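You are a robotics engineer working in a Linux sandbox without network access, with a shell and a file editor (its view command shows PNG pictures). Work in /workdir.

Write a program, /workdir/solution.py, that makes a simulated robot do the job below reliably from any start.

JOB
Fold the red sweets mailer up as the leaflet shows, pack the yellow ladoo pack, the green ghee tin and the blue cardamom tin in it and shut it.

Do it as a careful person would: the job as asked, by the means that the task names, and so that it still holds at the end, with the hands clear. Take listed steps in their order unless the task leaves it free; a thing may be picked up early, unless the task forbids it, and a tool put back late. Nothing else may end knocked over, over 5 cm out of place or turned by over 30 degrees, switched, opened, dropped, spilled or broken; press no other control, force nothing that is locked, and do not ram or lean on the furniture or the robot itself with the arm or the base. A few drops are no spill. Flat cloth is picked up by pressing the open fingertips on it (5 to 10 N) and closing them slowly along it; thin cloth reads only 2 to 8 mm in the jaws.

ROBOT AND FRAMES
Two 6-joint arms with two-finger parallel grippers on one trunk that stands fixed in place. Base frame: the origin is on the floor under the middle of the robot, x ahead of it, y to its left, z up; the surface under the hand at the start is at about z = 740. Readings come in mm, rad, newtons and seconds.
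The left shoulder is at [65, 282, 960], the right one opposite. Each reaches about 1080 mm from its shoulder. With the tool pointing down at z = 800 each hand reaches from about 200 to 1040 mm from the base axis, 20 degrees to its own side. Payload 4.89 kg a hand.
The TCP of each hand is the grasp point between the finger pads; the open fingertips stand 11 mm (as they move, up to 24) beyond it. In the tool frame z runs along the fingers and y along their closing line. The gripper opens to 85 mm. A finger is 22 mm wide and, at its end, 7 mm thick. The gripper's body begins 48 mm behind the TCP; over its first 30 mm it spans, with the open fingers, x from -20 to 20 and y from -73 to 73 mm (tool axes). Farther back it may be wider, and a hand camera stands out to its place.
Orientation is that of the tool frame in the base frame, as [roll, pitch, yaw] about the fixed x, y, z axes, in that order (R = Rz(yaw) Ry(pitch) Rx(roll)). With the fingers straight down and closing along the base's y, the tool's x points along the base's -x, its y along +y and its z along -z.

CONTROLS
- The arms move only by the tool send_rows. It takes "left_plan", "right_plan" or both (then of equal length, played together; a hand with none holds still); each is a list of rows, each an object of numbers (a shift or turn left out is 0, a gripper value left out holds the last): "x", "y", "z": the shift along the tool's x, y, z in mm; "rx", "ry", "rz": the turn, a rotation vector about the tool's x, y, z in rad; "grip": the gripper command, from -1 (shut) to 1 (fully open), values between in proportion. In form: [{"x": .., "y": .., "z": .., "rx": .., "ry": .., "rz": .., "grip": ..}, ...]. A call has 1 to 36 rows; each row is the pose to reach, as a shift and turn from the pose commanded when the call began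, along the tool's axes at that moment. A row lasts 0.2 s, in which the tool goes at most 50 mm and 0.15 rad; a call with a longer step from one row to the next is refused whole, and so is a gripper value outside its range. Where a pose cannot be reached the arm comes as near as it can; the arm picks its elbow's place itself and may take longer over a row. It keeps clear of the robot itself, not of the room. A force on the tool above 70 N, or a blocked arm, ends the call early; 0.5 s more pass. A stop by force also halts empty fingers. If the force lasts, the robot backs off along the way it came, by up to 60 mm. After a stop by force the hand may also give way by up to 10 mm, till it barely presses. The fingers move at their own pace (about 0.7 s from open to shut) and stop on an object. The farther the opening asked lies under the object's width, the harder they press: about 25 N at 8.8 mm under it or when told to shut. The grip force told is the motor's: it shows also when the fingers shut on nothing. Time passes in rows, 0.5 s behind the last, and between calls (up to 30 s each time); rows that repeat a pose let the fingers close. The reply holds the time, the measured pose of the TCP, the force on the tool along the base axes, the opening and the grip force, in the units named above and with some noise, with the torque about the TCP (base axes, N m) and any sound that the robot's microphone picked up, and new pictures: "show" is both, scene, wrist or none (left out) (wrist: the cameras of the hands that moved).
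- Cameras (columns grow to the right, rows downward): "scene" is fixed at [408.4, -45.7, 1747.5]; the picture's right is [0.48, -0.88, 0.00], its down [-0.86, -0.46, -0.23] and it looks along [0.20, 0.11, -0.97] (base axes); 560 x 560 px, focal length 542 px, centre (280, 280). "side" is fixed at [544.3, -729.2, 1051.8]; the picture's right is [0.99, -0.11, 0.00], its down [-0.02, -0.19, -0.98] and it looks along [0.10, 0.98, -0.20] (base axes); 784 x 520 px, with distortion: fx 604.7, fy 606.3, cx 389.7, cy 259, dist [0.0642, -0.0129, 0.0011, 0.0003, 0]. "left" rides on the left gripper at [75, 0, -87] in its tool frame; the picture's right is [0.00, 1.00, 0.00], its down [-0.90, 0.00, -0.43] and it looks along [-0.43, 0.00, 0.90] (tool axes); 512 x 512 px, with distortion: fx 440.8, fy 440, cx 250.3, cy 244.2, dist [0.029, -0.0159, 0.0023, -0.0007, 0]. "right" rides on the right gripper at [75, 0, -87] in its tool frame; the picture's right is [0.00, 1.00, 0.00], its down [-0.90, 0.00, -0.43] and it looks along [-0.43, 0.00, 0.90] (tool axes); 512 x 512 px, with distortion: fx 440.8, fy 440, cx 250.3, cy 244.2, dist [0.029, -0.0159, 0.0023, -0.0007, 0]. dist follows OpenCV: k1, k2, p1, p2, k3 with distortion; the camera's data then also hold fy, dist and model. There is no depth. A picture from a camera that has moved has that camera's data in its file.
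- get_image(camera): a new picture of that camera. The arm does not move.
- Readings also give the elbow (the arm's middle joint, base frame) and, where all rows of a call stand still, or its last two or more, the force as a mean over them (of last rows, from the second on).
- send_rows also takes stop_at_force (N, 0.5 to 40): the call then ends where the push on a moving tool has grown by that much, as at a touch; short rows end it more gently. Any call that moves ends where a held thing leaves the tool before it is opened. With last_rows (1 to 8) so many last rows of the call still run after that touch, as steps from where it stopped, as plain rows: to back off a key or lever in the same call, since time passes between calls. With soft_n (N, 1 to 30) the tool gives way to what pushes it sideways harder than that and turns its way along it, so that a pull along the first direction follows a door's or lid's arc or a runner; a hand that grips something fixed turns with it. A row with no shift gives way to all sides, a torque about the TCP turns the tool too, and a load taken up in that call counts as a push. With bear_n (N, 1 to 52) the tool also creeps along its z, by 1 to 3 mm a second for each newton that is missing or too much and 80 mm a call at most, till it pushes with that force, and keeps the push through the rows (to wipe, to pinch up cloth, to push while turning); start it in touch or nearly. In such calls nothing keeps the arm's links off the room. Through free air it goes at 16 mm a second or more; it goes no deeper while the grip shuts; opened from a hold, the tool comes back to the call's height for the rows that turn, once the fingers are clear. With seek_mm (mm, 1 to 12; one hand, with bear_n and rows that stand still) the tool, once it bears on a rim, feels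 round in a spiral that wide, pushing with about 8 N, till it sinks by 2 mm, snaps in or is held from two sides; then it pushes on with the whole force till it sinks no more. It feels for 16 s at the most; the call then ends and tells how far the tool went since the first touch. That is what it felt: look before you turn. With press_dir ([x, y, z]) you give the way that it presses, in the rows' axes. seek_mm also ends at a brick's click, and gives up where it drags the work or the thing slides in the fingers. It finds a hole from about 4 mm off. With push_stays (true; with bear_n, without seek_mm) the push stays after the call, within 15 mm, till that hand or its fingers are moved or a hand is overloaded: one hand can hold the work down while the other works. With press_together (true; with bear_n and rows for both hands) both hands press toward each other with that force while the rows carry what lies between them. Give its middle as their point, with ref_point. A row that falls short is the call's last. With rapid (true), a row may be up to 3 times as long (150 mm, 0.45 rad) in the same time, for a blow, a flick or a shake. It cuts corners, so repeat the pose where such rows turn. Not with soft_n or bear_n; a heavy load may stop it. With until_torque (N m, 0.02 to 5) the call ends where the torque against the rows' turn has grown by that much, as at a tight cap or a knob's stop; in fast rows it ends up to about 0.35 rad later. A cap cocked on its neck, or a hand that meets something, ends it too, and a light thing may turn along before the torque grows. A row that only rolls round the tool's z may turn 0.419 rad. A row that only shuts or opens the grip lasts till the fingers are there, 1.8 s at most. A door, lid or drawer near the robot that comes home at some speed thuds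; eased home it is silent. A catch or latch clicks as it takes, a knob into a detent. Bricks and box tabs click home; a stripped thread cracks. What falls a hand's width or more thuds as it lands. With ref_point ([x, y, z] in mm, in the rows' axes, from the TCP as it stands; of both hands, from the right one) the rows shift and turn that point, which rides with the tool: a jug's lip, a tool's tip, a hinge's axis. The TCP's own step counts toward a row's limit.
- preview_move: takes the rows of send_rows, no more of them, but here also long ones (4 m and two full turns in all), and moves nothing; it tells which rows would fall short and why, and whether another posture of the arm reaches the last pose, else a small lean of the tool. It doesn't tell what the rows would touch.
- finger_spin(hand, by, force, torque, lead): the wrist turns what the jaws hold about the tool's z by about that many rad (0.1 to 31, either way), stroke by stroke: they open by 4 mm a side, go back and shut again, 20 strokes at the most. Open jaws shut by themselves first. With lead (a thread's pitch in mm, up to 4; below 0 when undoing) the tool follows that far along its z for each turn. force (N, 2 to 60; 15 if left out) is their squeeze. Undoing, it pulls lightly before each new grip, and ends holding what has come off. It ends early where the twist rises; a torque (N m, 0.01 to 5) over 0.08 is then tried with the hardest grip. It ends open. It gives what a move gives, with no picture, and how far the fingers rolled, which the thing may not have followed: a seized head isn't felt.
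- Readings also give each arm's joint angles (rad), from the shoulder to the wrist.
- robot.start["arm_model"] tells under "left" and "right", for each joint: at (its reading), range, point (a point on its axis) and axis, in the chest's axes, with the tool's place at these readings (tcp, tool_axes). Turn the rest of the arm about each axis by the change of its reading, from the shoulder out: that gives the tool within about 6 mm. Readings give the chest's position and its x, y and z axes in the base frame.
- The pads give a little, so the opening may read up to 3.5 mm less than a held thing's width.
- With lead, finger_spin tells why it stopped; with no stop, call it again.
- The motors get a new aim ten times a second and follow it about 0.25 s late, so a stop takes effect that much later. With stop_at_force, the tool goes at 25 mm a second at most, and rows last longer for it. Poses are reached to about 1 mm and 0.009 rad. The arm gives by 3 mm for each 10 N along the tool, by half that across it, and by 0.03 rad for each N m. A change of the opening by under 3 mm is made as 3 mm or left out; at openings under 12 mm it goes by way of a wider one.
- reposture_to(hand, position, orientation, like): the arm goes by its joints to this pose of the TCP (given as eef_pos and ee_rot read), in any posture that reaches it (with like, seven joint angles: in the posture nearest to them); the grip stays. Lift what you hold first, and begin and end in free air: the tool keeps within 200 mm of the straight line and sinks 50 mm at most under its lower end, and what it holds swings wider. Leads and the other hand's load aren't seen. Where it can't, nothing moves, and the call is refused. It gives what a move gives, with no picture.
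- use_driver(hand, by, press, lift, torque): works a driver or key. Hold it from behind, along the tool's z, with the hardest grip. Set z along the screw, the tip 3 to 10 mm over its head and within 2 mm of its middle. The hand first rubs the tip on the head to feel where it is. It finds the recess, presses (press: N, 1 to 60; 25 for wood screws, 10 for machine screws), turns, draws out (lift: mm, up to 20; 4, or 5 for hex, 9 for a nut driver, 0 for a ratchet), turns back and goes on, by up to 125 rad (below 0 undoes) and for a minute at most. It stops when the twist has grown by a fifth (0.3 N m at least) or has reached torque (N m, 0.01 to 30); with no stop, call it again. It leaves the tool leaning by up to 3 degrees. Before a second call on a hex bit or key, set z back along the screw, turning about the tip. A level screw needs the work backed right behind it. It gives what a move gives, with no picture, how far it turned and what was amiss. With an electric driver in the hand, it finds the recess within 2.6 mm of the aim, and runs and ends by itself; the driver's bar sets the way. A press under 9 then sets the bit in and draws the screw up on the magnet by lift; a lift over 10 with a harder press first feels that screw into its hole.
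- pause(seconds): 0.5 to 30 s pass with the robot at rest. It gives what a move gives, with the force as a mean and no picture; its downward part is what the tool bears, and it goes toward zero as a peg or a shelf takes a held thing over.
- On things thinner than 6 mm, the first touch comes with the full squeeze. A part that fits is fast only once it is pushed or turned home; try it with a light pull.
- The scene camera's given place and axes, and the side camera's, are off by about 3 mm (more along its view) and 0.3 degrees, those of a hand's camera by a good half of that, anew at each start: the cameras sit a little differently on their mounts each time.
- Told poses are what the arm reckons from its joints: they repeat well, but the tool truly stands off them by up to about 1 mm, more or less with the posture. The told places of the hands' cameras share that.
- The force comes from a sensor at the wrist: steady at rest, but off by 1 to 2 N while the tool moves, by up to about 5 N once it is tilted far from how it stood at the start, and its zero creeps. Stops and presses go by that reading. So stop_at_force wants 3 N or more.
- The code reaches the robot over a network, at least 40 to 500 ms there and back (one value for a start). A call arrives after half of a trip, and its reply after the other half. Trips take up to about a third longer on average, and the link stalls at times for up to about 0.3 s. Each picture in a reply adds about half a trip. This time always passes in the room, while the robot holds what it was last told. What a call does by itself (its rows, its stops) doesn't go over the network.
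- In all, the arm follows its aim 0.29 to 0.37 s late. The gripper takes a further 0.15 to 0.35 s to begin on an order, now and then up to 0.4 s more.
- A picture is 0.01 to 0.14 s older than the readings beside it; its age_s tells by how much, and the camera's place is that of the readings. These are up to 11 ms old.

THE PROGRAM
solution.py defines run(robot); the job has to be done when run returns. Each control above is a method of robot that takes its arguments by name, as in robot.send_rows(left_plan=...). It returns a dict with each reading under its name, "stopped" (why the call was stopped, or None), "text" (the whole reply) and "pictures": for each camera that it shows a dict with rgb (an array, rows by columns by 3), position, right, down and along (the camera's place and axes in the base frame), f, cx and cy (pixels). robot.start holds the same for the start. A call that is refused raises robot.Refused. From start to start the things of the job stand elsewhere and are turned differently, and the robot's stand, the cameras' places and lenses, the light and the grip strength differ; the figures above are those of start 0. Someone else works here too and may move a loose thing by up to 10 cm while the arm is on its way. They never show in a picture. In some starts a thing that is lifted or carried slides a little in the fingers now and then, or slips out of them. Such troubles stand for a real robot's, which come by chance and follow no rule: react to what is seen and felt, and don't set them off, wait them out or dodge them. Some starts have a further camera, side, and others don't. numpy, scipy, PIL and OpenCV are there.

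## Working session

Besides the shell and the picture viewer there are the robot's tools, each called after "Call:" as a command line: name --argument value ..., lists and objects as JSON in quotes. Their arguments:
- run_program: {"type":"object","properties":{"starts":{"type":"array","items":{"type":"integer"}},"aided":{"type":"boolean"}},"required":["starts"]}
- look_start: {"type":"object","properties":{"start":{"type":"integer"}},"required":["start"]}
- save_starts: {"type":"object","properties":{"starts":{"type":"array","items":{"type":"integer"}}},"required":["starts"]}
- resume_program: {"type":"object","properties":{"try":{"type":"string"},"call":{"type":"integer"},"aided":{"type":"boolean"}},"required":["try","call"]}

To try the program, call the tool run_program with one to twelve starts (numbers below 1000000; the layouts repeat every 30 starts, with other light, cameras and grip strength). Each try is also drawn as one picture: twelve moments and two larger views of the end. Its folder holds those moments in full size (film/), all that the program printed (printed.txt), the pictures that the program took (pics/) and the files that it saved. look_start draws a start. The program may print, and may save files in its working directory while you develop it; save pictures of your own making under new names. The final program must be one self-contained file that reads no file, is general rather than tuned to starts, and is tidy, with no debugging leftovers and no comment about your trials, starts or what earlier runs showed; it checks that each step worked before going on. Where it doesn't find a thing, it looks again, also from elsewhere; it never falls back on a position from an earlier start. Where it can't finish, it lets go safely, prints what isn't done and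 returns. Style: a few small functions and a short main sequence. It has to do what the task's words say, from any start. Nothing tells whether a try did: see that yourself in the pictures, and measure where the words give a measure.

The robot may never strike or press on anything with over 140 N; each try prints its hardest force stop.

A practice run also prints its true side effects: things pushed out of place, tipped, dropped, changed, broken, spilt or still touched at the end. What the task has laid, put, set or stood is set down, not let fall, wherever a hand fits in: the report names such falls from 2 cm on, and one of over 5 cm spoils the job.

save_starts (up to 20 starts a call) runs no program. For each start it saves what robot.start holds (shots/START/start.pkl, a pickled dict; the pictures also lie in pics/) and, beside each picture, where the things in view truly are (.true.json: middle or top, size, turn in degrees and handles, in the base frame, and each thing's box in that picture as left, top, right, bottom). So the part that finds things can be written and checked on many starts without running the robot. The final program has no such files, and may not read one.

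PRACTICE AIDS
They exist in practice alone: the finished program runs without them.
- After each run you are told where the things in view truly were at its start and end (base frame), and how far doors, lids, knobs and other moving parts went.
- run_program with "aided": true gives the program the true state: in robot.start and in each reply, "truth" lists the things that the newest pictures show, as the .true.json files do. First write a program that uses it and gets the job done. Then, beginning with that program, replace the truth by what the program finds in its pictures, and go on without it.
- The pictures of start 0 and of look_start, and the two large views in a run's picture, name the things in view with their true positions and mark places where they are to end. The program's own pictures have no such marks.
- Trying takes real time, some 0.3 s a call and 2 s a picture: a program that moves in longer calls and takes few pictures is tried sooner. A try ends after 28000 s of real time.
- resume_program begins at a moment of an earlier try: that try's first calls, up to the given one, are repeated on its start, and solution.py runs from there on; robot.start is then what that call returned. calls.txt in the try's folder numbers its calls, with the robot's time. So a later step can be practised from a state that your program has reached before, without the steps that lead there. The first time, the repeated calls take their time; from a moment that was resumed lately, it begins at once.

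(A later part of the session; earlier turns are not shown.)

```bash
cd /workdir && sed -n 760,1100p solution.py
```

```text
    hold(arms, box, RIGHT, (-8, -30), 15)
    raise_back_wall(arms, box)
    tilt_lid_back(arms, box)
    press_ears(arms, sight(arms, box, RIGHT)[0], RIGHT)
    let_go(arms, LEFT)
    return sight(arms, box, LEFT)[0]


def fold_side(arms, box, side):
    clicks = arms.clicks
    stand_wall(arms, box, side)
    roll_wall(arms, box, side)
    lock_wall(arms, box, side, clicks + 2)
    retire(arms, box, LEFT, RIGHT)


def fold_sides(arms, box):
    """Roll both side walls over the ears and lock them. Returns about the tray's frame."""
    fold_side(arms, box, LEFT)
    hold(arms, box, LEFT, (0, 26), 19)
    box, _ = sight(arms, box, RIGHT)
    fold_side(arms, box, RIGHT)
    return box


# ---------------------------------------------------------------- moving the goods

# In the mailer's frame, with margins: what the blank covers as it slides, where the right hand works on it, and the tray.
SWEPT = np.array([(x, s * y, 0) for s in HAND for x, y in ((-150, 165), (-75, 255), (75, 255), (235, 165), (325, 95))[::s]])
WORK_ZONE = np.array([(-215, 300, 0), (-215, -60, 0), (-175, -175, 0), (-70, -235, 0), (-40, -325, 0), (40, -325, 0),
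                      (70, -250, 0), (125, -250, 0), (135, -195, 0), (330, -195, 0), (330, 300, 0)])
TRAY_ZONE = np.array([(-130, 300, 0), (-130, -150, 0), (0, -185, 0), (170, -185, 0), (170, 300, 0)])


def spot_goods(arms, board, goods, first=0):
    """Look down on the board's right end, from more places if need be, till some goods are seen. Returns their places by name."""
    spots = {}
    for x, y in np.roll([(0, -350), (60, -250), (-40, -480), (-80, -250)], -first, axis=0):
        arms.hop({RIGHT: overhead(RIGHT, board.world((x, y, 0)), 500)}, wait=2)
        view = arms.look(RIGHT)
        spots = {good.name: seen[1][:2] for good in goods if (seen := silhouette(view, board, good))} | spots
        if len(spots) == len(goods):
            return spots
    raise GiveUp("the " + " and the ".join(good.name for good in goods if good.name not in spots) + " can't be seen")


def measure(arms, board, good, spot):
    """Measure how a good stands or lies by two close views, passing over views that glare spoils. None if no two agree."""
    views = []
    for heading in (0, 90, 135, -45):
        arms.hop({RIGHT: Pose(np.array([*spot, BOARD + 110]), tool_axes(turn(Z, heading) @ -X), OPEN)}, 110, wait=2)
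        view = arms.look(RIGHT)
        if silhouette(view, board, good, spot):
            views.append(view)
            if len(views) > 1 and (seen := fit_good(views[-2:], board, good, spot)):
                return seen
    return None


def locate(arms, board, good, others, zones):
    """Measure a good and see to room for the fingers round it. Returns it, and all the goods' places by name."""
    def room(axes, other):
        fingers = seen.middle[:2] + np.outer((1, -1), axes[:2, 1]) * (seen.size[1] / 2 + 13)
        return min(0, np.linalg.norm(fingers - spots[other.name], axis=1).min() - radius(other) - 16)

    for attempt in tries(f"the {good.name} can't be made out", 4):
        spots = spot_goods(arms, board, [good, *others], attempt)
        if not (seen := measure(arms, board, good, spots[good.name])):
            continue
        if good.round and seen.axes[2, 2] > cos(8):      # a tin that stands can be gripped from any side
            axes = max((turn(Z, a) for a in range(270, 90, -15)), key=lambda axes: sum(room(axes, g) for g in others))
            return seen._replace(axes=axes), spots
        if good.round or not (tin := next((g for g in others if room(seen.axes, g) < 0), None)):
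            return seen, spots
        park(arms, board, tin, [g for g in (good, *others) if g is not tin], zones)


def holds(arms, width):
    return -4 < arms.pose(RIGHT).gap - width < 4


def take(arms, good, seen):
    """Grip a good by its top. Returns where its base is in the hand, and the hand's lean against it; None if it was missed."""
    up, (_, width, height) = seen.axes[:, 2], seen.size
    tilt, toward = np.degrees(np.arccos(min(up[2], 1))), unit(up * (1, 1, 0) + 1e-6 * Y)
    camera = -toward if good.round and tilt > 1 else turn(np.cross(toward, Z), tilt) @ seen.axes[:, 0]
    axes = tool_axes(camera * (-1 if camera[0] > 0.01 and tilt < 60 else 1), toward, min(tilt, 60))
    middle = fingertip(width) - (height / 2 - 17 + 7 * (tilt > 60)) * Z
    above = Pose(seen.middle - axes @ (middle + 40 * Z), axes, width + 16)
    arms.hop({RIGHT: above}, 110)
    if not arms.touch(RIGHT, 40 * axes[:, 2], 5, step=5):
        arms.move({RIGHT: [arms.aim[RIGHT]._replace(gap=width - 5)]}, wait=3)
        if holds(arms, width):
            lean = turn(Y, min(0, 60 - tilt))
            return middle + lean.T @ Z * height / 2, lean
        arms.move({RIGHT: [arms.aim[RIGHT]._replace(gap=width + 16)]}, wait=3)
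    arms.travel({RIGHT: [above]})
    return None


def put(arms, good, held, frame, place):
    """Stand the held good on a place of a frame, by touch, and open the jaws. False if it was lost on the way."""
    (base, lean), grip = held, arms.aim[RIGHT].gap
    down = frame.pose(place, tool_axes(good.camera) @ lean, grip, base)
    arms.hop({RIGHT: shifted(down, 55 * Z)})
    if not holds(arms, grip + 5):
        return False
    arms.move({RIGHT: [shifted(down, 20 * Z)]}, wait=1)
    arms.touch(RIGHT, -28 * Z, 3, step=3)
    let_go(arms, RIGHT, grip + 12, 40)
    return True


def clearance(spot, zones):
    return min(-cv2.pointPolygonTest(zone[:, :2].astype("f4"), tuple(map(float, spot)), True) for zone in zones)


def radius(good):
    return good.size[0] / 2 if good.round else np.hypot(*good.size[:2]) / 2


def park(arms, board, good, others, zones):
    """Stand a good on the nearest place of the board that is clear of the others and of some zones."""
    def cost(place):
        spot = board.world(place)[:2]
        room = min([clearance(spot, zones) - 8] + [np.linalg.norm(spot - spots[g.name]) - radius(g) - 35 for g in others])
        return np.linalg.norm(spot - seen.middle[:2]) + 100 * max(0, radius(good) - room, np.linalg.norm(spot - SHOULDER[RIGHT]) - 860)

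    half = BOARD_HALF - good.size[:2] / 2 - 12
    places = [np.array([x, y, 0]) for x in np.linspace(-half[0], half[0], 37) for y in np.linspace(-half[1], 0, 31)]
    for _ in tries(f"the {good.name} can't be moved aside", 6):
        seen, spots = locate(arms, board, good, others, zones)
        place, facing = min(places, key=cost), np.degrees(np.arctan2(seen.axes[0, 2], -seen.axes[1, 2]))
        if good.round and seen.axes[2, 2] < 0.5 and not -35 < facing < 60:      # a fallen tin is first turned, lid to the right
            if held := take(arms, good, Solid(seen.middle, turn(Z, facing + 90), good.size[0] + 6 * Z)):
                put(arms, good, held, Frame(board.world(place), 180 * (facing > 0)), np.zeros(3))
        elif (held := take(arms, good, seen)) and put(arms, good, held, board, place):
            return


def make_room(arms, board, zones):
    """Move the goods out of some zones."""
    spots = spot_goods(arms, board, GOODS)
    for good in GOODS:
        if clearance(spots[good.name], zones) < radius(good):
            park(arms, board, good, [g for g in GOODS if g is not good], zones)


def place_tray(arms, box, place):
    """Pinch the tray's left wall and slide it to a place. Returns its frame."""
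    at = lambda frame, gap: frame.pose((-10, 89.7, 52), tool_axes(), gap)
    for _ in tries("the tray can't be slid", 4):
        box, _ = sight(arms, box, LEFT, SIDE_FACE)
        if np.linalg.norm(box.origin - place.origin) < 12 and abs(wrap(box.yaw - place.yaw)) < 6:
            return box
        arms.hop({LEFT: at(box, 30)})
        if pinch(arms, {LEFT: at(box, 7)}):
            box = place
            arms.move({LEFT: [at(box, 7)]}, wait=2)
            let_go(arms, LEFT, 30, 30)


def is_packed(arms, box, good):
    """Look down into the tray: the good has to hide the red floor at its place."""
    arms.hop({RIGHT: overhead(RIGHT, box.world(-15 * X), 320)}, wait=2)
    view = arms.look(RIGHT)
    top = np.column_stack([AROUND * good.size[:2] / 3, np.full(len(AROUND), good.size[2])]) + good.place
    return view.at(view.red, box.world(top), outside=1).mean() < 0.7


def fetch_from_under_lid(arms, board, box, good, others):
    """If a good lies where the lid is in the hand's way, slide the tray off it and move it clear. Returns the tray's frame."""
    spot, zones = spot_goods(arms, board, [good])[good.name], [box.world(TRAY_ZONE)]
    if clearance(spot, zones) > radius(good) - 8 or box.local((*spot, BOARD))[1] > -90:
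        return box
    aside = place_tray(arms, box, Frame(box.world(130 * Y), box.yaw))
    park(arms, board, good, others, zones)
    return place_tray(arms, aside, box)


def pack(arms, board, box, good, others):
    """Stand a good at its place in the tray. Returns the tray's frame."""
    for attempt in tries(f"the {good.name} is not packed", 6):
        box = fetch_from_under_lid(arms, board, box, good, others)
        zones = [box.world(TRAY_ZONE)]
        seen, _ = locate(arms, board, good, others, zones)
        if seen.axes[2, 2] < cos(8 + 6 * attempt):
            park(arms, board, good, others, zones)
        elif held := take(arms, good, seen):
            past_wing = box.pose((-15, -215, CLEAR), tool_axes(good.camera), arms.aim[RIGHT].gap, np.zeros(3))
            arms.hop({RIGHT: past_wing}, wait=0)
            box, _ = sight(arms, box, LEFT, SIDE_FACE)
            if holds(arms, seen.size[1]):
                put(arms, good, held, box, good.place)
                if is_packed(arms, box, good):
                    return box


# ---------------------------------------------------------------- shutting the lid

def on_lid(lid, point):
    """A point given for the upright lid (X outward, Z from its crease), with the lid turned forward by an angle."""
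    return np.array([59.5, 0, 64.5]) + turn(Y, -lid) @ point


def at_wing(box, side, wing=0, lid=0, gap=0.0, off=0):
    """The hand at the outer corner of a wing, or a distance off it."""
    ray = turn(Z, side * wing) @ (side * Y)
    axes = turn(Y, -lid) @ tool_axes(ray, ray, 22)
    return box.pose(on_lid(lid, side * 82 * Y + 42 * ray + 73 * Z) - off * axes[:, 2], axes, gap)


def take_wings(arms, box, lid=-18):
    """Pinch both wings of the lid, which leans back, and set it upright by them. Returns the tray's frame."""
    def astride(side, off):
        return shifted(at_wing(box, side, gap=70, off=off), -box.R @ X * 82 * sin(lid))

    for _ in tries("the fingers miss the lid's wings"):
        box, _ = sight(arms, box, LEFT, SIDE_FACE)
        arms.travel({s: [shifted(astride(s, 50), box.R @ Y * s * 50), astride(s, 50)] for s in HAND}, wait=0)
        arms.move({s: [astride(s, 0)] + [at_wing(box, s, gap=16)] * 3 for s in HAND}, step=12, wait=1)
        if pinch(arms, {s: at_wing(box, s) for s in HAND}):
            return box


def leave_wing(arms, box, side, wing, lid):
    arms.move({side: [at_wing(box, side, wing, lid, 14)]}, wait=3)
    off = at_wing(box, side, wing, lid, 14, 32)
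    arms.travel({side: [off, off, shifted(off, box.R @ Y * side * 75)]}, step=25, wait=0)


def crease_tuck(arms, box):
    """Pinch the tuck flap and turn it forward about its crease. The lid is let come a little forward with it."""
    def at(tuck, lid, gap=0.0, height=35):
        spot = on_lid(lid, 114.6 * Z + turn(Y, -tuck) @ (15 * Y + height * Z))
        return box.pose(spot, turn(Y, -lid - tuck) @ tool_axes(Y), gap)

    for _ in tries("the fingers miss the tuck flap"):
        box, _ = sight(arms, box, LEFT, SIDE_FACE)
        above = at(0, -20, 80, 75)
        arms.hop({LEFT: above}, above.p[2] - BOARD, wait=0)
        arms.move({LEFT: [at(0, -20, 80)]}, step=20, wait=1)
        if pinch(arms, {LEFT: at(0, -20)}):
            break
    arms.move({LEFT: [at(a, np.interp(a, (0, 16, 98), (-20, -14, -13))) for a in range(8, 99, 6)]}, step=15, wait=2)
    back = [at(a, np.interp(a, (48, 98), (-17, -13))) for a in range(88, 47, -8)]
    arms.move({LEFT: back + [at(48, -17, 30)] * 4 + [at(48, -17, 30, 85)]}, step=15)


def sink_wings(arms, box):
    """Roll both pinched wings in, and lower the lid by them till they are inside the side walls."""
    arms.move({s: [at_wing(box, s, a) for a in range(8, 97, 8)] for s in HAND}, wait=2)
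    arms.move({s: [at_wing(box, s, 96, a) for a in range(6, 43, 6)] for s in HAND}, wait=2)


def tuck_in(arms, box):
    """Take the lid over from the wings, steer the tuck flap behind the front wall and press the lid home."""
    def astride(lid, tuck, gap=None):
        top = on_lid(lid, np.array([1.5, -20, 86]))
        chord = top - on_lid(lid, 114.6 * Z + turn(Y, -tuck) @ np.array([1.5, -20, 30]))
        lean, gap = (0, gap) if gap else (np.degrees(np.arctan2(chord[2], chord[0])), np.linalg.norm(chord))
        axes = tool_axes(-Y, -X, lean)
        return box.pose(top, axes, gap, fingertip(gap, np.sign(axes[0, 1])))

    def backstop(x, y, z):
        return box.pose((x, y, z), tool_axes(Y, X + Y, 30))

    leave_wing(arms, box, RIGHT, 96, 42)
    arms.hop({RIGHT: shifted(astride(42, 50), 15 * Z)}, 200, wait=0)
    arms.move({RIGHT: [astride(42, 50)]}, wait=1)
    leave_wing(arms, box, LEFT, 96, 42)
    arms.move({RIGHT: [astride(48, 54), astride(54, 60)]})
    arms.travel({LEFT: [backstop(90, 190, 110), backstop(85, 20, 45)]}, step=30, wait=0)
    arms.move({LEFT: [backstop(70, 10, 45)]}, wait=1)
    arms.move({RIGHT: [astride(54, a) for a in range(66, 127, 6)]}, wait=2)
    arms.move({RIGHT: [astride(a, 126) for a in (58, 62, 66, 70)]}, wait=2)
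    arms.move({RIGHT: [astride(70, 90), astride(72, 60), astride(74, 0, 62)]}, wait=1)
    arms.move({RIGHT: [astride(a, 0, 62) for a in (78, 82, 86)]}, step=5, wait=1)
    arms.bear(RIGHT, -Z, 12, wait=8)
    retire(arms, box, LEFT, RIGHT)


def is_shut(arms, box):
    """Look across the top of the box: nothing red may stand over its front."""
    arms.travel({LEFT: [box.pose((-20, 190, 75), tool_axes(Y, Y, 35), OPEN)]}, wait=2)
    view = arms.look(LEFT)
    retire(arms, box, LEFT)
    return view.at(view.red, box.world([(x, 0, 84) for x in range(-50, 0, 5)]), outside=1).mean() < 0.15


def shut_lid(arms, box):
    """Fold the lid's flaps, shut it and see that it stays shut."""
    retire(arms, box, RIGHT)
    crease_tuck(arms, box)
    box = take_wings(arms, box)
    sink_wings(arms, box)
    tuck_in(arms, box)
    for attempt in tries("the lid doesn't stay shut"):
        box, _ = sight(arms, box, LEFT, SIDE_FACE)
        if is_shut(arms, box):
            return
        arms.hop({RIGHT: box.pose((-35, -20, 110), tool_axes(-Y))})
        arms.bear(RIGHT, -Z, 12 + 5 * attempt, wait=20)
        retire(arms, box, RIGHT)


def give_up(arms):
    """Set down what the right hand carries, open both hands and lift them clear."""
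    for side in HAND:
        try:
            if arms.pose(side).gap > 30 and arms.reply[f"{HAND[side]}_grasp_force"] > 8:
                arms.touch(side, (TABLE + 25 - arms.pose(side).p[2]) * Z, step=5)
            let_go(arms, side, min(OPEN, arms.pose(side).gap + 14), 30)
            arms.travel({side: [shifted(arms.aim[side], 100 * Z)]})
        except (GiveUp, arms.robot.Refused) as why:
            print(f"The {HAND[side]} hand is not clear: {why}.")


def run(robot):
    arms = Arms(robot)
    try:
        board = survey(arms, find_board, "board")
        box = lay_square(arms, board)
        box = fold_ends(arms, box)
        box = fold_sides(arms, box)
        box = place_tray(arms, box, packing_place(box))
        for k, good in enumerate(GOODS):
            box = pack(arms, board, box, good, GOODS[k + 1:])
        shut_lid(arms, box)
    except (GiveUp, robot.Refused) as why:
        print(f"The mailer is not packed and shut: {why}.")
        give_up(arms)
```

```bash
cd /workdir && python3 - <<'E'
import glob
from PIL import Image, ImageDraw
fs=[sorted(glob.glob(d+'/film/*.png'))[-1] for d in sorted(glob.glob('runs/086_start*'))]
ims=[Image.open(f).convert('RGB') for f in fs]
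print([i.size for i in ims])
W=Image.new('RGB',(4*480,3*480))
for k,(i,f) in enumerate(zip(ims,fs)):
    i=i.resize((480,480),Image.LANCZOS)
    ImageDraw.Draw(i).text((4,4),f.split('/')[1],fill=(0,255,255))
    W.paste(i,((k%4)*480,(k//4)*480))
W.save('v/end086.png')
E
cmp solution.py runs/086_start121/solution.py && echo same; grep -h -i -E "thud|crack|left the tool|stopped" runs/086_start*/calls.txt | head -20; head -5 runs/086_start121/calls.txt
```

```text
[(640, 400), (640, 400), (640, 400), (640, 400), (640, 400), (640, 400), (640, 400), (640, 400), (640, 400), (640, 400)]
same
1 4.0 s send_rows
2 4.2 s get_image
3 4.4 s get_image
4 6.5 s send_rows
5 6.6 s get_image
```

View /workdir/v/end086.png

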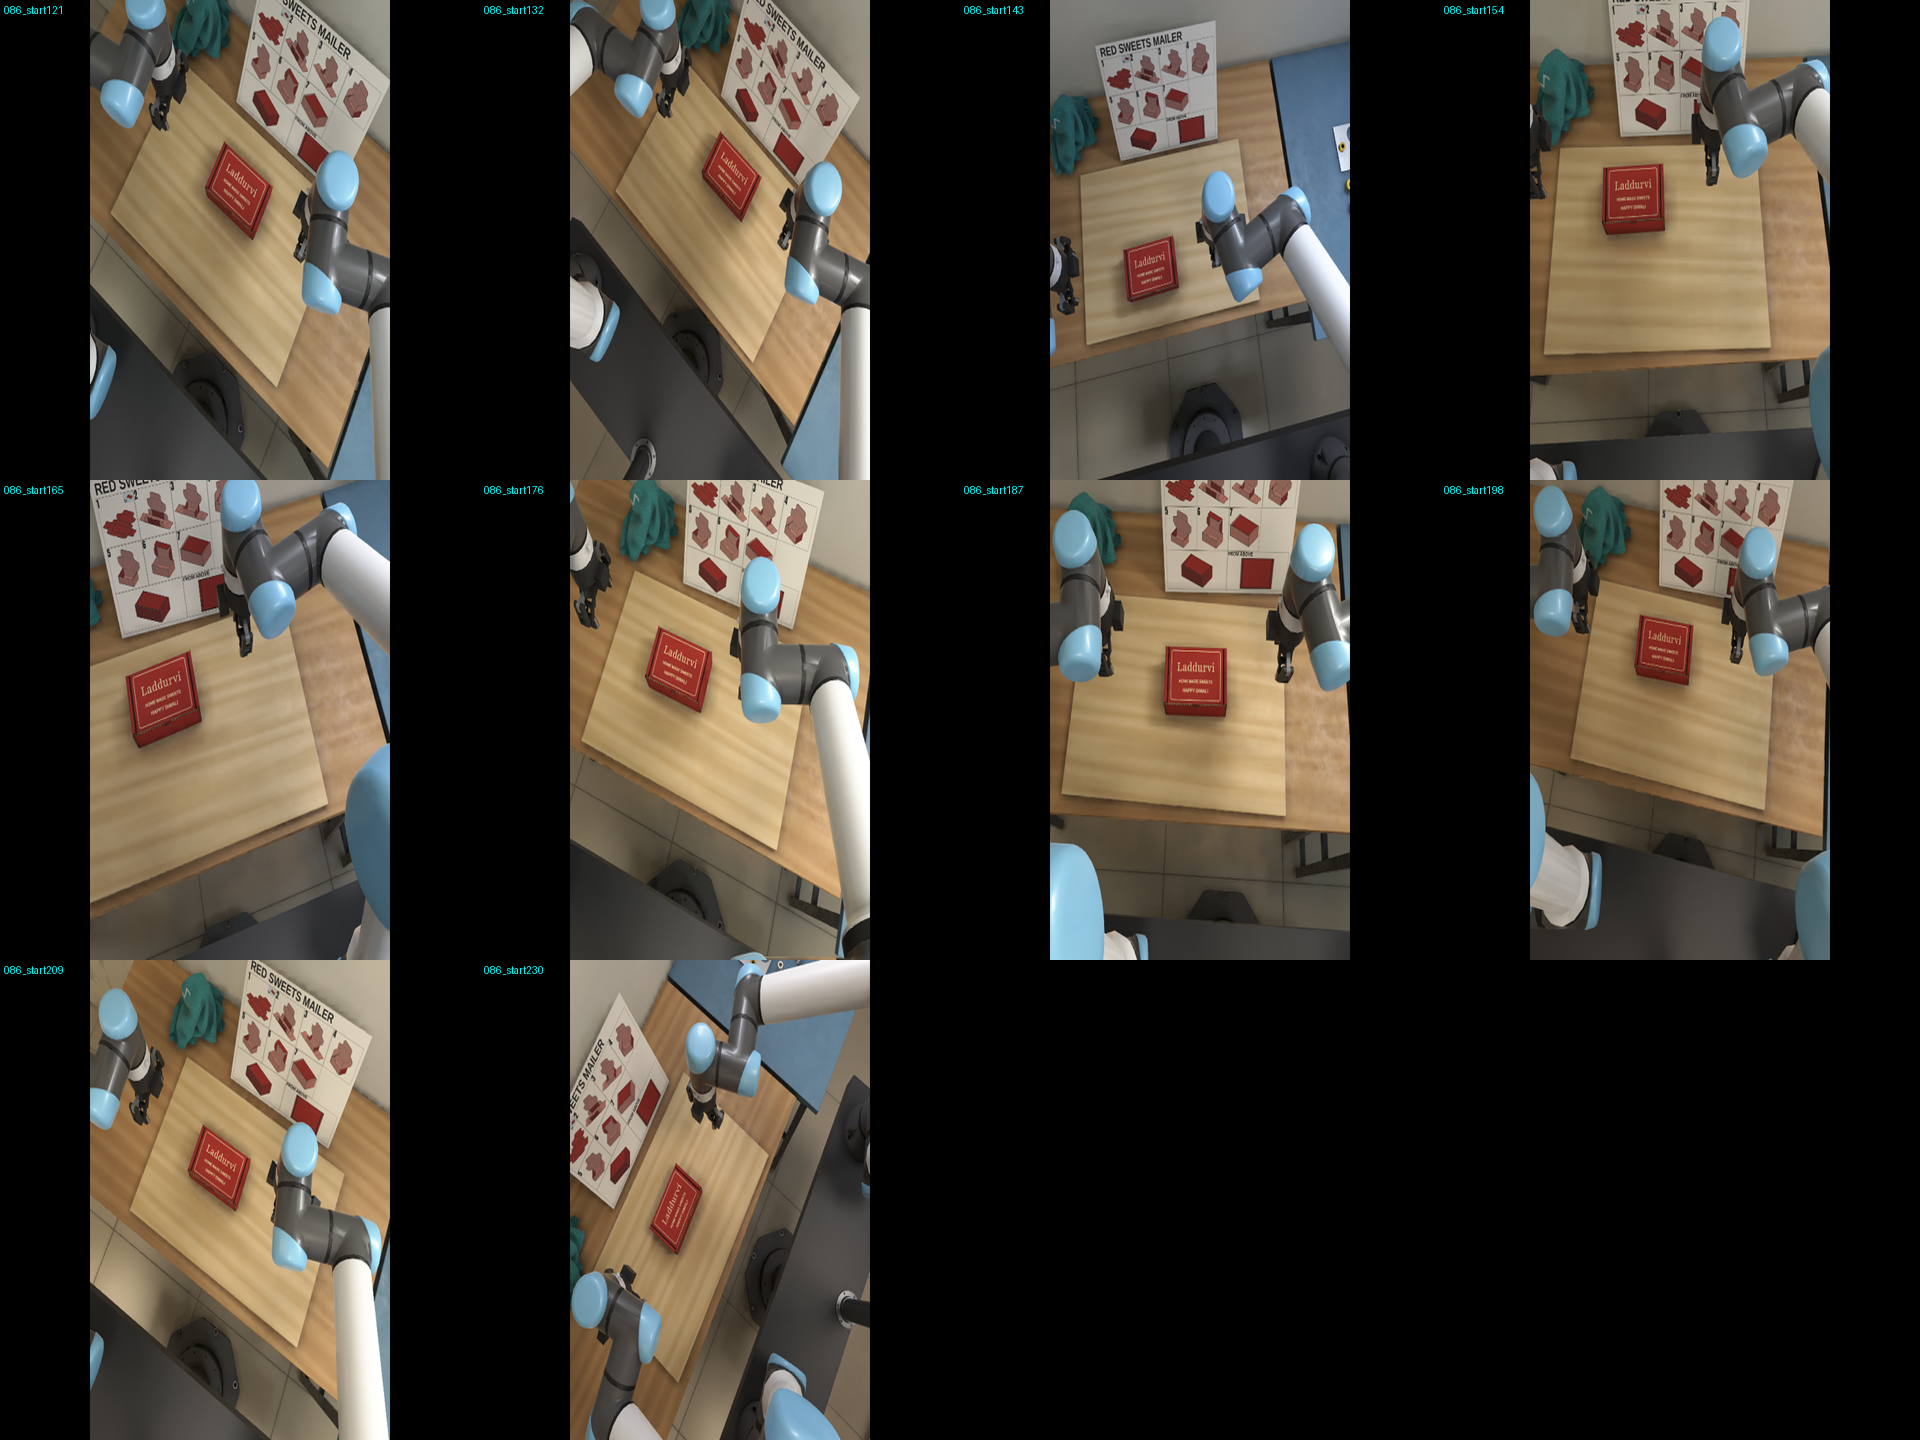

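Call:
run_program --starts '[242,245,248,250,253,256,259,261,264,267]'

```text
start 242: the program ran to its end; ended at 704 s after 334 calls; force stops 0; side effects: none; picture: runs/087_start242/film.png
truly, at the start (base frame, mm): red sweets mailer middle [530.0, 260.0, 753.0], turned -82.0 degrees; yellow ladoo pack middle [688.0, -162.0, 770.0], turned -65.0 degrees; red sweets mailer inside top [534.0, 260.0, 755.0], turned -82.0 degrees; green ghee tin middle [545.0, -219.0, 770.0], turned 60.0 degrees; blue cardamom tin middle [419.0, -77.0, 767.0], turned -25.0 degrees; red sweets mailer back wall middle [619.0, 272.0, 753.0], turned to -0.0 degrees (shut 90.0, open 0.0); red sweets mailer left outer wall middle [512.0, 384.0, 753.0], turned to -0.0 degrees (shut 90.0, open 0.0); red sweets mailer front wall middle [440.0, 247.0, 753.0], turned to 0.0 degrees (shut 90.0, open 0.0); red sweets mailer right inner wall middle [556.0, 68.0, 753.0], turned to -0.0 degrees (shut 90.0, open 0.0); red sweets mailer left back ear middle [602.0, 387.0, 753.0], turned to 0.0 degrees (shut 90.0, open 0.0); red sweets mailer left wall top middle [508.0, 418.0, 753.0], turned to -0.0 degrees (shut 90.0, open 0.0); red sweets mailer left front ear middle [425.0, 363.0, 753.0], turned to -0.0 degrees (shut 90.0, open 0.0); red sweets mailer right outer wall middle [547.0, 136.0, 753.0], turned to 0.0 degrees (shut 90.0, open 0.0); red sweets mailer right back ear middle [634.0, 157.0, 753.0], turned to 0.0 degrees (shut 90.0, open 0.0); red sweets mailer left inner wall middle [503.0, 452.0, 753.0], turned to -0.0 degrees (shut 90.0, open 0.0); red sweets mailer right wall top middle [552.0, 101.0, 753.0], turned to -0.0 degrees (shut 90.0, open 0.0)
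truly, at the end (base frame, mm): red sweets mailer middle [604.0, 142.0, 753.0], turned -88.0 degrees; yellow ladoo pack middle [607.0, 138.0, 773.0], turned 2.0 degrees; red sweets mailer inside top [608.0, 142.0, 755.0], turned -88.0 degrees; green ghee tin middle [596.0, 191.0, 773.0], turned 62.0 degrees; blue cardamom tin middle [598.0, 90.0, 770.0], turned -22.0 degrees; red sweets mailer right wall top middle [607.0, 52.0, 816.0], turned to 92.7 degrees (shut 90.0, open 0.0); red sweets mailer left wall top middle [601.0, 232.0, 817.0], turned to 89.7 degrees (shut 90.0, open 0.0); red sweets mailer right outer wall middle [607.0, 49.0, 785.0], turned to 89.6 degrees (shut 90.0, open 0.0); red sweets mailer right lid wing middle [607.0, 60.0, 791.0], turned to 89.0 degrees (shut 90.0, open 0.0); red sweets mailer left outer wall middle [601.0, 236.0, 785.0], turned to 89.6 degrees (shut 90.0, open 0.0); red sweets mailer right front ear middle [574.0, 51.0, 784.0], turned to 89.5 degrees (shut 90.0, open 0.0); red sweets mailer right inner wall middle [606.0, 56.0, 785.0], turned to 86.7 degrees (shut 90.0, open 0.0); red sweets mailer right back ear middle [639.0, 53.0, 783.0], turned to 89.5 degrees (shut 90.0, open 0.0); red sweets mailer left lid wing middle [602.0, 225.0, 791.0], turned to 89.0 degrees (shut 90.0, open 0.0); red sweets mailer left inner wall middle [601.0, 228.0, 786.0], turned to 89.7 degrees (shut 90.0, open 0.0); red sweets mailer left front ear middle [568.0, 231.0, 784.0], turned to 89.5 degrees (shut 90.0, open 0.0)
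truly, parts that move: red sweets mailer back wall turns from 90 (shut) to 0 (open) degrees: -0 at the start, -0 to 92.3 on the way, 91.1 at the end; red sweets mailer left outer wall turns from 90 (shut) to 0 (open) degrees: -0 at the start, -0 to 90.4 on the way, 89.6 at the end; red sweets mailer front wall turns from 90 (shut) to 0 (open) degrees: 0 at the start, 0 to 137.3 on the way, 89.2 at the end; red sweets mailer right inner wall turns from 90 (shut) to 0 (open) degrees: -0 at the start, -0 to 101.1 on the way, 86.7 at the end; red sweets mailer left back ear turns from 90 (shut) to 0 (open) degrees: 0 at the start, 0 to 170.8 on the way, 89.5 at the end; red sweets mailer left wall top turns from 90 (shut) to 0 (open) degrees: -0 at the start, -0 to 92.4 on the way, 89.7 at the end; red sweets mailer left front ear turns from 90 (shut) to 0 (open) degrees: -0 at the start, -4.9 to 172 on the way, 89.5 at the end; red sweets mailer right outer wall turns from 90 (shut) to 0 (open) degrees: 0 at the start, 0 to 90.4 on the way, 89.6 at the end

start 245: the program ran to its end; ended at 844 s after 389 calls; force stops 0; side effects: none; picture: runs/087_start245/film.png
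truly, at the start (base frame, mm): red sweets mailer middle [439.0, 138.0, 753.0], turned -90.0 degrees; yellow ladoo pack middle [607.0, -160.0, 770.0], turned 36.0 degrees; red sweets mailer inside top [443.0, 138.0, 755.0], turned -90.0 degrees; green ghee tin middle [496.0, -147.0, 770.0], turned 122.0 degrees; blue cardamom tin middle [432.0, -302.0, 759.0], turned 179.0 degrees; red sweets mailer left back ear middle [527.0, 255.0, 753.0], turned to 0.0 degrees (shut 90.0, open 0.0); red sweets mailer left outer wall middle [437.0, 263.0, 753.0], turned to 0.0 degrees (shut 90.0, open 0.0); red sweets mailer back wall middle [529.0, 139.0, 753.0], turned to -0.0 degrees (shut 90.0, open 0.0); red sweets mailer left wall top middle [437.0, 298.0, 753.0], turned to -0.0 degrees (shut 90.0, open 0.0); red sweets mailer left lid wing middle [618.0, 245.0, 753.0], turned to 0.0 degrees (shut 90.0, open 0.0); red sweets mailer left inner wall middle [437.0, 332.0, 753.0], turned to -0.0 degrees (shut 90.0, open 0.0); red sweets mailer lid middle [618.0, 140.0, 753.0], turned to 0.0 degrees (shut 90.0, open 0.0); red sweets mailer left front ear middle [348.0, 254.0, 753.0], turned to -0.0 degrees (shut 90.0, open 0.0); pale packing board middle [522.0, 64.0, 746.0], turned -90.0 degrees; red sweets mailer front wall middle [348.0, 137.0, 753.0], turned to 0.0 degrees (shut 90.0, open 0.0); red sweets mailer right back ear middle [529.0, 23.0, 753.0], turned to 0.0 degrees (shut 90.0, open 0.0)
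truly, at the end (base frame, mm): red sweets mailer middle [598.0, 132.0, 753.0], turned -89.0 degrees; yellow ladoo pack middle [601.0, 129.0, 773.0], turned 1.0 degrees; red sweets mailer inside top [602.0, 132.0, 755.0], turned -89.0 degrees; green ghee tin middle [589.0, 181.0, 773.0], turned 121.0 degrees; blue cardamom tin middle [592.0, 80.0, 770.0], turned -135.0 degrees; red sweets mailer right wall top middle [599.0, 42.0, 816.0], turned to 91.4 degrees (shut 90.0, open 0.0); red sweets mailer left wall top middle [597.0, 222.0, 817.0], turned to 89.4 degrees (shut 90.0, open 0.0); red sweets mailer right outer wall middle [599.0, 38.0, 785.0], turned to 89.6 degrees (shut 90.0, open 0.0); red sweets mailer left outer wall middle [597.0, 225.0, 785.0], turned to 89.6 degrees (shut 90.0, open 0.0); red sweets mailer right lid wing middle [600.0, 49.0, 791.0], turned to 89.0 degrees (shut 90.0, open 0.0); red sweets mailer right inner wall middle [599.0, 45.0, 785.0], turned to 87.9 degrees (shut 90.0, open 0.0); red sweets mailer right front ear middle [566.0, 41.0, 784.0], turned to 89.5 degrees (shut 90.0, open 0.0); red sweets mailer left lid wing middle [598.0, 214.0, 791.0], turned to 89.0 degrees (shut 90.0, open 0.0); red sweets mailer right back ear middle [631.0, 42.0, 783.0], turned to 89.5 degrees (shut 90.0, open 0.0); red sweets mailer left inner wall middle [597.0, 218.0, 786.0], turned to 89.9 degrees (shut 90.0, open 0.0); red sweets mailer left front ear middle [564.0, 221.0, 784.0], turned to 89.5 degrees (shut 90.0, open 0.0)
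truly, parts that move: red sweets mailer left back ear turns from 90 (shut) to 0 (open) degrees: 0 at the start, 0 to 169.6 on the way, 89.5 at the end; red sweets mailer left outer wall turns from 90 (shut) to 0 (open) degrees: 0 at the start, 0 to 90.5 on the way, 89.6 at the end; red sweets mailer back wall turns from 90 (shut) to 0 (open) degrees: -0 at the start, -0 to 92.3 on the way, 91.1 at the end; red sweets mailer left wall top turns from 90 (shut) to 0 (open) degrees: -0 at the start, -0 to 92 on the way, 89.4 at the end; red sweets mailer left lid wing turns from 90 (shut) to 0 (open) degrees: 0 at the start, -0.3 to 95.9 on the way, 89 at the end; red sweets mailer left inner wall turns from 90 (shut) to 0 (open) degrees: -0 at the start, -0 to 126.5 on the way, 89.9 at the end; red sweets mailer lid turns from 90 (shut) to 0 (open) degrees: 0 at the start, -48.5 to 91.2 on the way, 91.2 at the end; red sweets mailer left front ear turns from 90 (shut) to 0 (open) degrees: -0 at the start, -6.5 to 172 on the way, 89.5 at the end

start 248: the program ran to its end; ended at 707 s after 358 calls; force stops 0; side effects: none; picture: runs/087_start248/film.png
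truly, at the start (base frame, mm): red sweets mailer middle [441.0, 75.0, 753.0], turned -90.0 degrees; yellow ladoo pack middle [386.0, -351.0, 768.0], turned -128.0 degrees; red sweets mailer inside top [445.0, 75.0, 755.0], turned -90.0 degrees; green ghee tin middle [553.0, -235.0, 770.0], turned -85.0 degrees; blue cardamom tin middle [539.0, -327.0, 767.0], turned 112.0 degrees; red sweets mailer lid middle [620.0, 75.0, 753.0], turned to 0.0 degrees (shut 90.0, open 0.0); red sweets mailer left lid wing middle [621.0, 181.0, 753.0], turned to 0.0 degrees (shut 90.0, open 0.0); red sweets mailer back wall middle [532.0, 75.0, 753.0], turned to -0.0 degrees (shut 90.0, open 0.0); red sweets mailer tuck flap middle [706.0, 75.0, 753.0], turned to 0.0 degrees (shut 90.0, open 0.0); red sweets mailer left back ear middle [530.0, 191.0, 753.0], turned to 0.0 degrees (shut 90.0, open 0.0); red sweets mailer right lid wing middle [621.0, -30.0, 753.0], turned to 0.0 degrees (shut 90.0, open 0.0); pale packing board middle [524.0, 0.0, 746.0], turned -90.0 degrees; red sweets mailer right back ear middle [530.0, -41.0, 753.0], turned to 0.0 degrees (shut 90.0, open 0.0); red sweets mailer left outer wall middle [441.0, 200.0, 753.0], turned to 0.0 degrees (shut 90.0, open 0.0); red sweets mailer left wall top middle [441.0, 235.0, 753.0], turned to -0.0 degrees (shut 90.0, open 0.0); mailer leaflet middle [874.0, 4.0, 873.0], turned -90.0 degrees
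truly, at the end (base frame, mm): red sweets mailer middle [604.0, 74.0, 753.0], turned -89.0 degrees; yellow ladoo pack middle [608.0, 71.0, 773.0], turned -179.0 degrees; red sweets mailer inside top [608.0, 74.0, 755.0], turned -89.0 degrees; green ghee tin middle [594.0, 123.0, 773.0], turned -85.0 degrees; blue cardamom tin middle [596.0, 23.0, 770.0], turned 112.0 degrees; red sweets mailer right wall top middle [605.0, -16.0, 816.0], turned to 92.0 degrees (shut 90.0, open 0.0); red sweets mailer left wall top middle [603.0, 164.0, 817.0], turned to 88.7 degrees (shut 90.0, open 0.0); red sweets mailer right outer wall middle [605.0, -20.0, 785.0], turned to 89.6 degrees (shut 90.0, open 0.0); red sweets mailer left outer wall middle [603.0, 167.0, 785.0], turned to 89.6 degrees (shut 90.0, open 0.0); red sweets mailer right lid wing middle [606.0, -9.0, 791.0], turned to 89.0 degrees (shut 90.0, open 0.0); red sweets mailer right inner wall middle [605.0, -13.0, 785.0], turned to 87.3 degrees (shut 90.0, open 0.0); red sweets mailer right front ear middle [572.0, -17.0, 784.0], turned to 89.5 degrees (shut 90.0, open 0.0); red sweets mailer left lid wing middle [604.0, 156.0, 791.0], turned to 89.0 degrees (shut 90.0, open 0.0); red sweets mailer right back ear middle [637.0, -16.0, 783.0], turned to 89.5 degrees (shut 90.0, open 0.0); red sweets mailer left inner wall middle [603.0, 160.0, 786.0], turned to 90.6 degrees (shut 90.0, open 0.0); red sweets mailer left front ear middle [570.0, 164.0, 784.0], turned to 89.5 degrees (shut 90.0, open 0.0)
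truly, parts that move: red sweets mailer lid turns from 90 (shut) to 0 (open) degrees: 0 at the start, -46.5 to 91.2 on the way, 91.2 at the end; red sweets mailer left lid wing turns from 90 (shut) to 0 (open) degrees: 0 at the start, -0.4 to 96 on the way, 89 at the end; red sweets mailer back wall turns from 90 (shut) to 0 (open) degrees: -0 at the start, -0 to 91.2 on the way, 91.1 at the end; red sweets mailer tuck flap turns from 90 (shut) to 0 (open) degrees: 0 at the start, -0.1 to 118.2 on the way, 88.4 at the end; red sweets mailer left back ear turns from 90 (shut) to 0 (open) degrees: 0 at the start, 0 to 171.2 on the way, 89.5 at the end; red sweets mailer right lid wing turns from 90 (shut) to 0 (open) degrees: 0 at the start, 0 to 96.5 on the way, 89 at the end; red sweets mailer right back ear turns from 90 (shut) to 0 (open) degrees: 0 at the start, 0 to 172 on the way, 89.5 at the end; red sweets mailer left outer wall turns from 90 (shut) to 0 (open) degrees: 0 at the start, 0 to 90.5 on the way, 89.6 at the end

start 250: the program ran to its end; ended at 708 s after 334 calls; force stops 0; side effects: none; picture: runs/087_start250/film.png
truly, at the start (base frame, mm): red sweets mailer middle [550.0, 220.0, 753.0], turned -129.0 degrees; yellow ladoo pack middle [688.0, -159.0, 770.0], turned -96.0 degrees; red sweets mailer inside top [553.0, 217.0, 755.0], turned -129.0 degrees; green ghee tin middle [567.0, -224.0, 770.0], turned -115.0 degrees; blue cardamom tin middle [575.0, -147.0, 767.0], turned 56.0 degrees; red sweets mailer left outer wall middle [629.0, 317.0, 753.0], turned to 0.0 degrees (shut 90.0, open 0.0); red sweets mailer left wall top middle [651.0, 344.0, 753.0], turned to -0.0 degrees (shut 90.0, open 0.0);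 red sweets mailer left back ear middle [692.0, 254.0, 753.0], turned to 0.0 degrees (shut 90.0, open 0.0); red sweets mailer left inner wall middle [672.0, 371.0, 753.0], turned to -0.0 degrees (shut 90.0, open 0.0); red sweets mailer left front ear middle [554.0, 366.0, 753.0], turned to -0.0 degrees (shut 90.0, open 0.0); red sweets mailer back wall middle [620.0, 163.0, 753.0], turned to -0.0 degrees (shut 90.0, open 0.0); red sweets mailer front wall middle [480.0, 277.0, 753.0], turned to 0.0 degrees (shut 90.0, open 0.0); red sweets mailer left lid wing middle [756.0, 188.0, 753.0], turned to 0.0 degrees (shut 90.0, open 0.0); red sweets mailer lid middle [689.0, 107.0, 753.0], turned to 0.0 degrees (shut 90.0, open 0.0); pale packing board middle [580.0, 73.0, 746.0], turned -92.0 degrees; red sweets mailer right back ear middle [546.0, 73.0, 753.0], turned to 0.0 degrees (shut 90.0, open 0.0)
truly, at the end (base frame, mm): red sweets mailer middle [602.0, 144.0, 753.0], turned -90.0 degrees; yellow ladoo pack middle [606.0, 141.0, 773.0], turned 180.0 degrees; red sweets mailer inside top [606.0, 144.0, 755.0], turned -90.0 degrees; green ghee tin middle [593.0, 192.0, 773.0], turned -115.0 degrees; blue cardamom tin middle [593.0, 93.0, 770.0], turned 58.0 degrees; red sweets mailer right wall top middle [602.0, 54.0, 816.0], turned to 92.3 degrees (shut 90.0, open 0.0); red sweets mailer left wall top middle [602.0, 234.0, 817.0], turned to 89.7 degrees (shut 90.0, open 0.0); red sweets mailer right outer wall middle [602.0, 50.0, 785.0], turned to 89.6 degrees (shut 90.0, open 0.0); red sweets mailer right lid wing middle [603.0, 61.0, 791.0], turned to 89.0 degrees (shut 90.0, open 0.0); red sweets mailer left outer wall middle [602.0, 237.0, 785.0], turned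 to 89.6 degrees (shut 90.0, open 0.0); red sweets mailer right inner wall middle [602.0, 57.0, 785.0], turned to 87.1 degrees (shut 90.0, open 0.0); red sweets mailer right front ear middle [569.0, 54.0, 784.0], turned to 89.5 degrees (shut 90.0, open 0.0); red sweets mailer right back ear middle [634.0, 54.0, 783.0], turned to 89.5 degrees (shut 90.0, open 0.0); red sweets mailer left lid wing middle [603.0, 226.0, 791.0], turned to 89.0 degrees (shut 90.0, open 0.0); red sweets mailer left inner wall middle [602.0, 230.0, 786.0], turned to 89.6 degrees (shut 90.0, open 0.0); red sweets mailer left front ear middle [569.0, 234.0, 784.0], turned to 89.5 degrees (shut 90.0, open 0.0)
truly, parts that move: red sweets mailer left outer wall turns from 90 (shut) to 0 (open) degrees: 0 at the start, 0 to 90.5 on the way, 89.6 at the end; red sweets mailer left wall top turns from 90 (shut) to 0 (open) degrees: -0 at the start, -0 to 92.2 on the way, 89.7 at the end; red sweets mailer left back ear turns from 90 (shut) to 0 (open) degrees: 0 at the start, 0 to 171.4 on the way, 89.5 at the end; red sweets mailer left inner wall turns from 90 (shut) to 0 (open) degrees: -0 at the start, -0 to 124.7 on the way, 89.6 at the end; red sweets mailer left front ear turns from 90 (shut) to 0 (open) degrees: -0 at the start, -6.3 to 172 on the way, 89.5 at the end; red sweets mailer back wall turns from 90 (shut) to 0 (open) degrees: -0 at the start, -0 to 91.2 on the way, 91.1 at the end; red sweets mailer front wall turns from 90 (shut) to 0 (open) degrees: 0 at the start, 0 to 138.1 on the way, 89.3 at the end; red sweets mailer left lid wing turns from 90 (shut) to 0 (open) degrees: 0 at the start, -0.5 to 96.8 on the way, 89 at the end

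start 253: the program ran to its end; ended at 737 s after 356 calls; force stops 0; side effects: none; picture: runs/087_start253/film.png
truly, at the start (base frame, mm): red sweets mailer middle [502.0, 209.0, 753.0], turned -81.0 degrees; yellow ladoo pack middle [421.0, -193.0, 770.0], turned -111.0 degrees; red sweets mailer inside top [506.0, 210.0, 755.0], turned -81.0 degrees; green ghee tin middle [664.0, -198.0, 770.0], turned -169.0 degrees; blue cardamom tin middle [666.0, -93.0, 767.0], turned -33.0 degrees; red sweets mailer left lid wing middle [663.0, 342.0, 753.0], turned to 0.0 degrees (shut 90.0, open 0.0); red sweets mailer tuck flap middle [763.0, 251.0, 753.0], turned to 0.0 degrees (shut 90.0, open 0.0); red sweets mailer left back ear middle [571.0, 338.0, 753.0], turned to 0.0 degrees (shut 90.0, open 0.0); red sweets mailer lid middle [679.0, 238.0, 753.0], turned to 0.0 degrees (shut 90.0, open 0.0); red sweets mailer back wall middle [591.0, 224.0, 753.0], turned to -0.0 degrees (shut 90.0, open 0.0); teal t-shirt middle [928.0, 440.0, 775.0], its own corners (two of the hem, then the upper outer ends) [[847.0, 445.0, 742.0], [923.0, 463.0, 741.0], [944.0, 342.0, 741.0], [867.0, 513.0, 743.0]], the middle of its top edge [1020.0, 387.0, 742.0], 17% lying open; red sweets mailer right inner wall middle [532.0, 18.0, 753.0], turned to -0.0 degrees (shut 90.0, open 0.0); red sweets mailer left outer wall middle [482.0, 333.0, 753.0], turned to -0.0 degrees (shut 90.0, open 0.0); red sweets mailer left wall top middle [477.0, 367.0, 753.0], turned to -0.0 degrees (shut 90.0, open 0.0); red sweets mailer left inner wall middle [471.0, 401.0, 753.0], turned to -0.0 degrees (shut 90.0, open 0.0); red sweets mailer right lid wing middle [696.0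, 134.0, 753.0], turned to 0.0 degrees (shut 90.0, open 0.0)
truly, at the end (base frame, mm): red sweets mailer middle [603.0, 143.0, 753.0], turned -90.0 degrees; yellow ladoo pack middle [605.0, 141.0, 773.0], turned 180.0 degrees; red sweets mailer inside top [607.0, 143.0, 755.0], turned -90.0 degrees; green ghee tin middle [594.0, 191.0, 773.0], turned -172.0 degrees; blue cardamom tin middle [594.0, 91.0, 770.0], turned -32.0 degrees; red sweets mailer right wall top middle [603.0, 53.0, 816.0], turned to 92.1 degrees (shut 90.0, open 0.0); red sweets mailer left wall top middle [602.0, 233.0, 816.0], turned to 90.5 degrees (shut 90.0, open 0.0); red sweets mailer right outer wall middle [603.0, 49.0, 785.0], turned to 89.6 degrees (shut 90.0, open 0.0); red sweets mailer right lid wing middle [604.0, 60.0, 791.0], turned to 89.0 degrees (shut 90.0, open 0.0); red sweets mailer right inner wall middle [603.0, 56.0, 785.0], turned to 87.2 degrees (shut 90.0, open 0.0); red sweets mailer right front ear middle [570.0, 52.0, 784.0], turned to 89.5 degrees (shut 90.0, open 0.0); red sweets mailer left outer wall middle [602.0, 236.0, 785.0], turned to 89.6 degrees (shut 90.0, open 0.0); red sweets mailer right back ear middle [635.0, 53.0, 783.0], turned to 89.5 degrees (shut 90.0, open 0.0); red sweets mailer left lid wing middle [603.0, 225.0, 791.0], turned to 89.0 degrees (shut 90.0, open 0.0); red sweets mailer left inner wall middle [602.0, 229.0, 785.0], turned to 88.9 degrees (shut 90.0, open 0.0); red sweets mailer left front ear middle [569.0, 233.0, 784.0], turned to 89.5 degrees (shut 90.0, open 0.0)
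truly, parts that move: red sweets mailer left lid wing turns from 90 (shut) to 0 (open) degrees: 0 at the start, -0.4 to 96.2 on the way, 89 at the end; red sweets mailer tuck flap turns from 90 (shut) to 0 (open) degrees: 0 at the start, -0.7 to 119.3 on the way, 88.4 at the end; red sweets mailer left back ear turns from 90 (shut) to 0 (open) degrees: 0 at the start, 0 to 170.6 on the way, 89.5 at the end; red sweets mailer lid turns from 90 (shut) to 0 (open) degrees: 0 at the start, -47.8 to 91.2 on the way, 91.2 at the end; red sweets mailer back wall turns from 90 (shut) to 0 (open) degrees: -0 at the start, -0 to 91.9 on the way, 91.1 at the end; red sweets mailer right inner wall turns from 90 (shut) to 0 (open) degrees: -0 at the start, -0 to 109.4 on the way, 87.2 at the end; red sweets mailer left outer wall turns from 90 (shut) to 0 (open) degrees: -0 at the start, -0 to 90.4 on the way, 89.6 at the end; red sweets mailer left wall top turns from 90 (shut) to 0 (open) degrees: -0 at the start, -0 to 93 on the way, 90.5 at the end

start 256: the program ran to its end; ended at 771 s after 366 calls; force stops 0; side effects: none; picture: runs/087_start256/film.png
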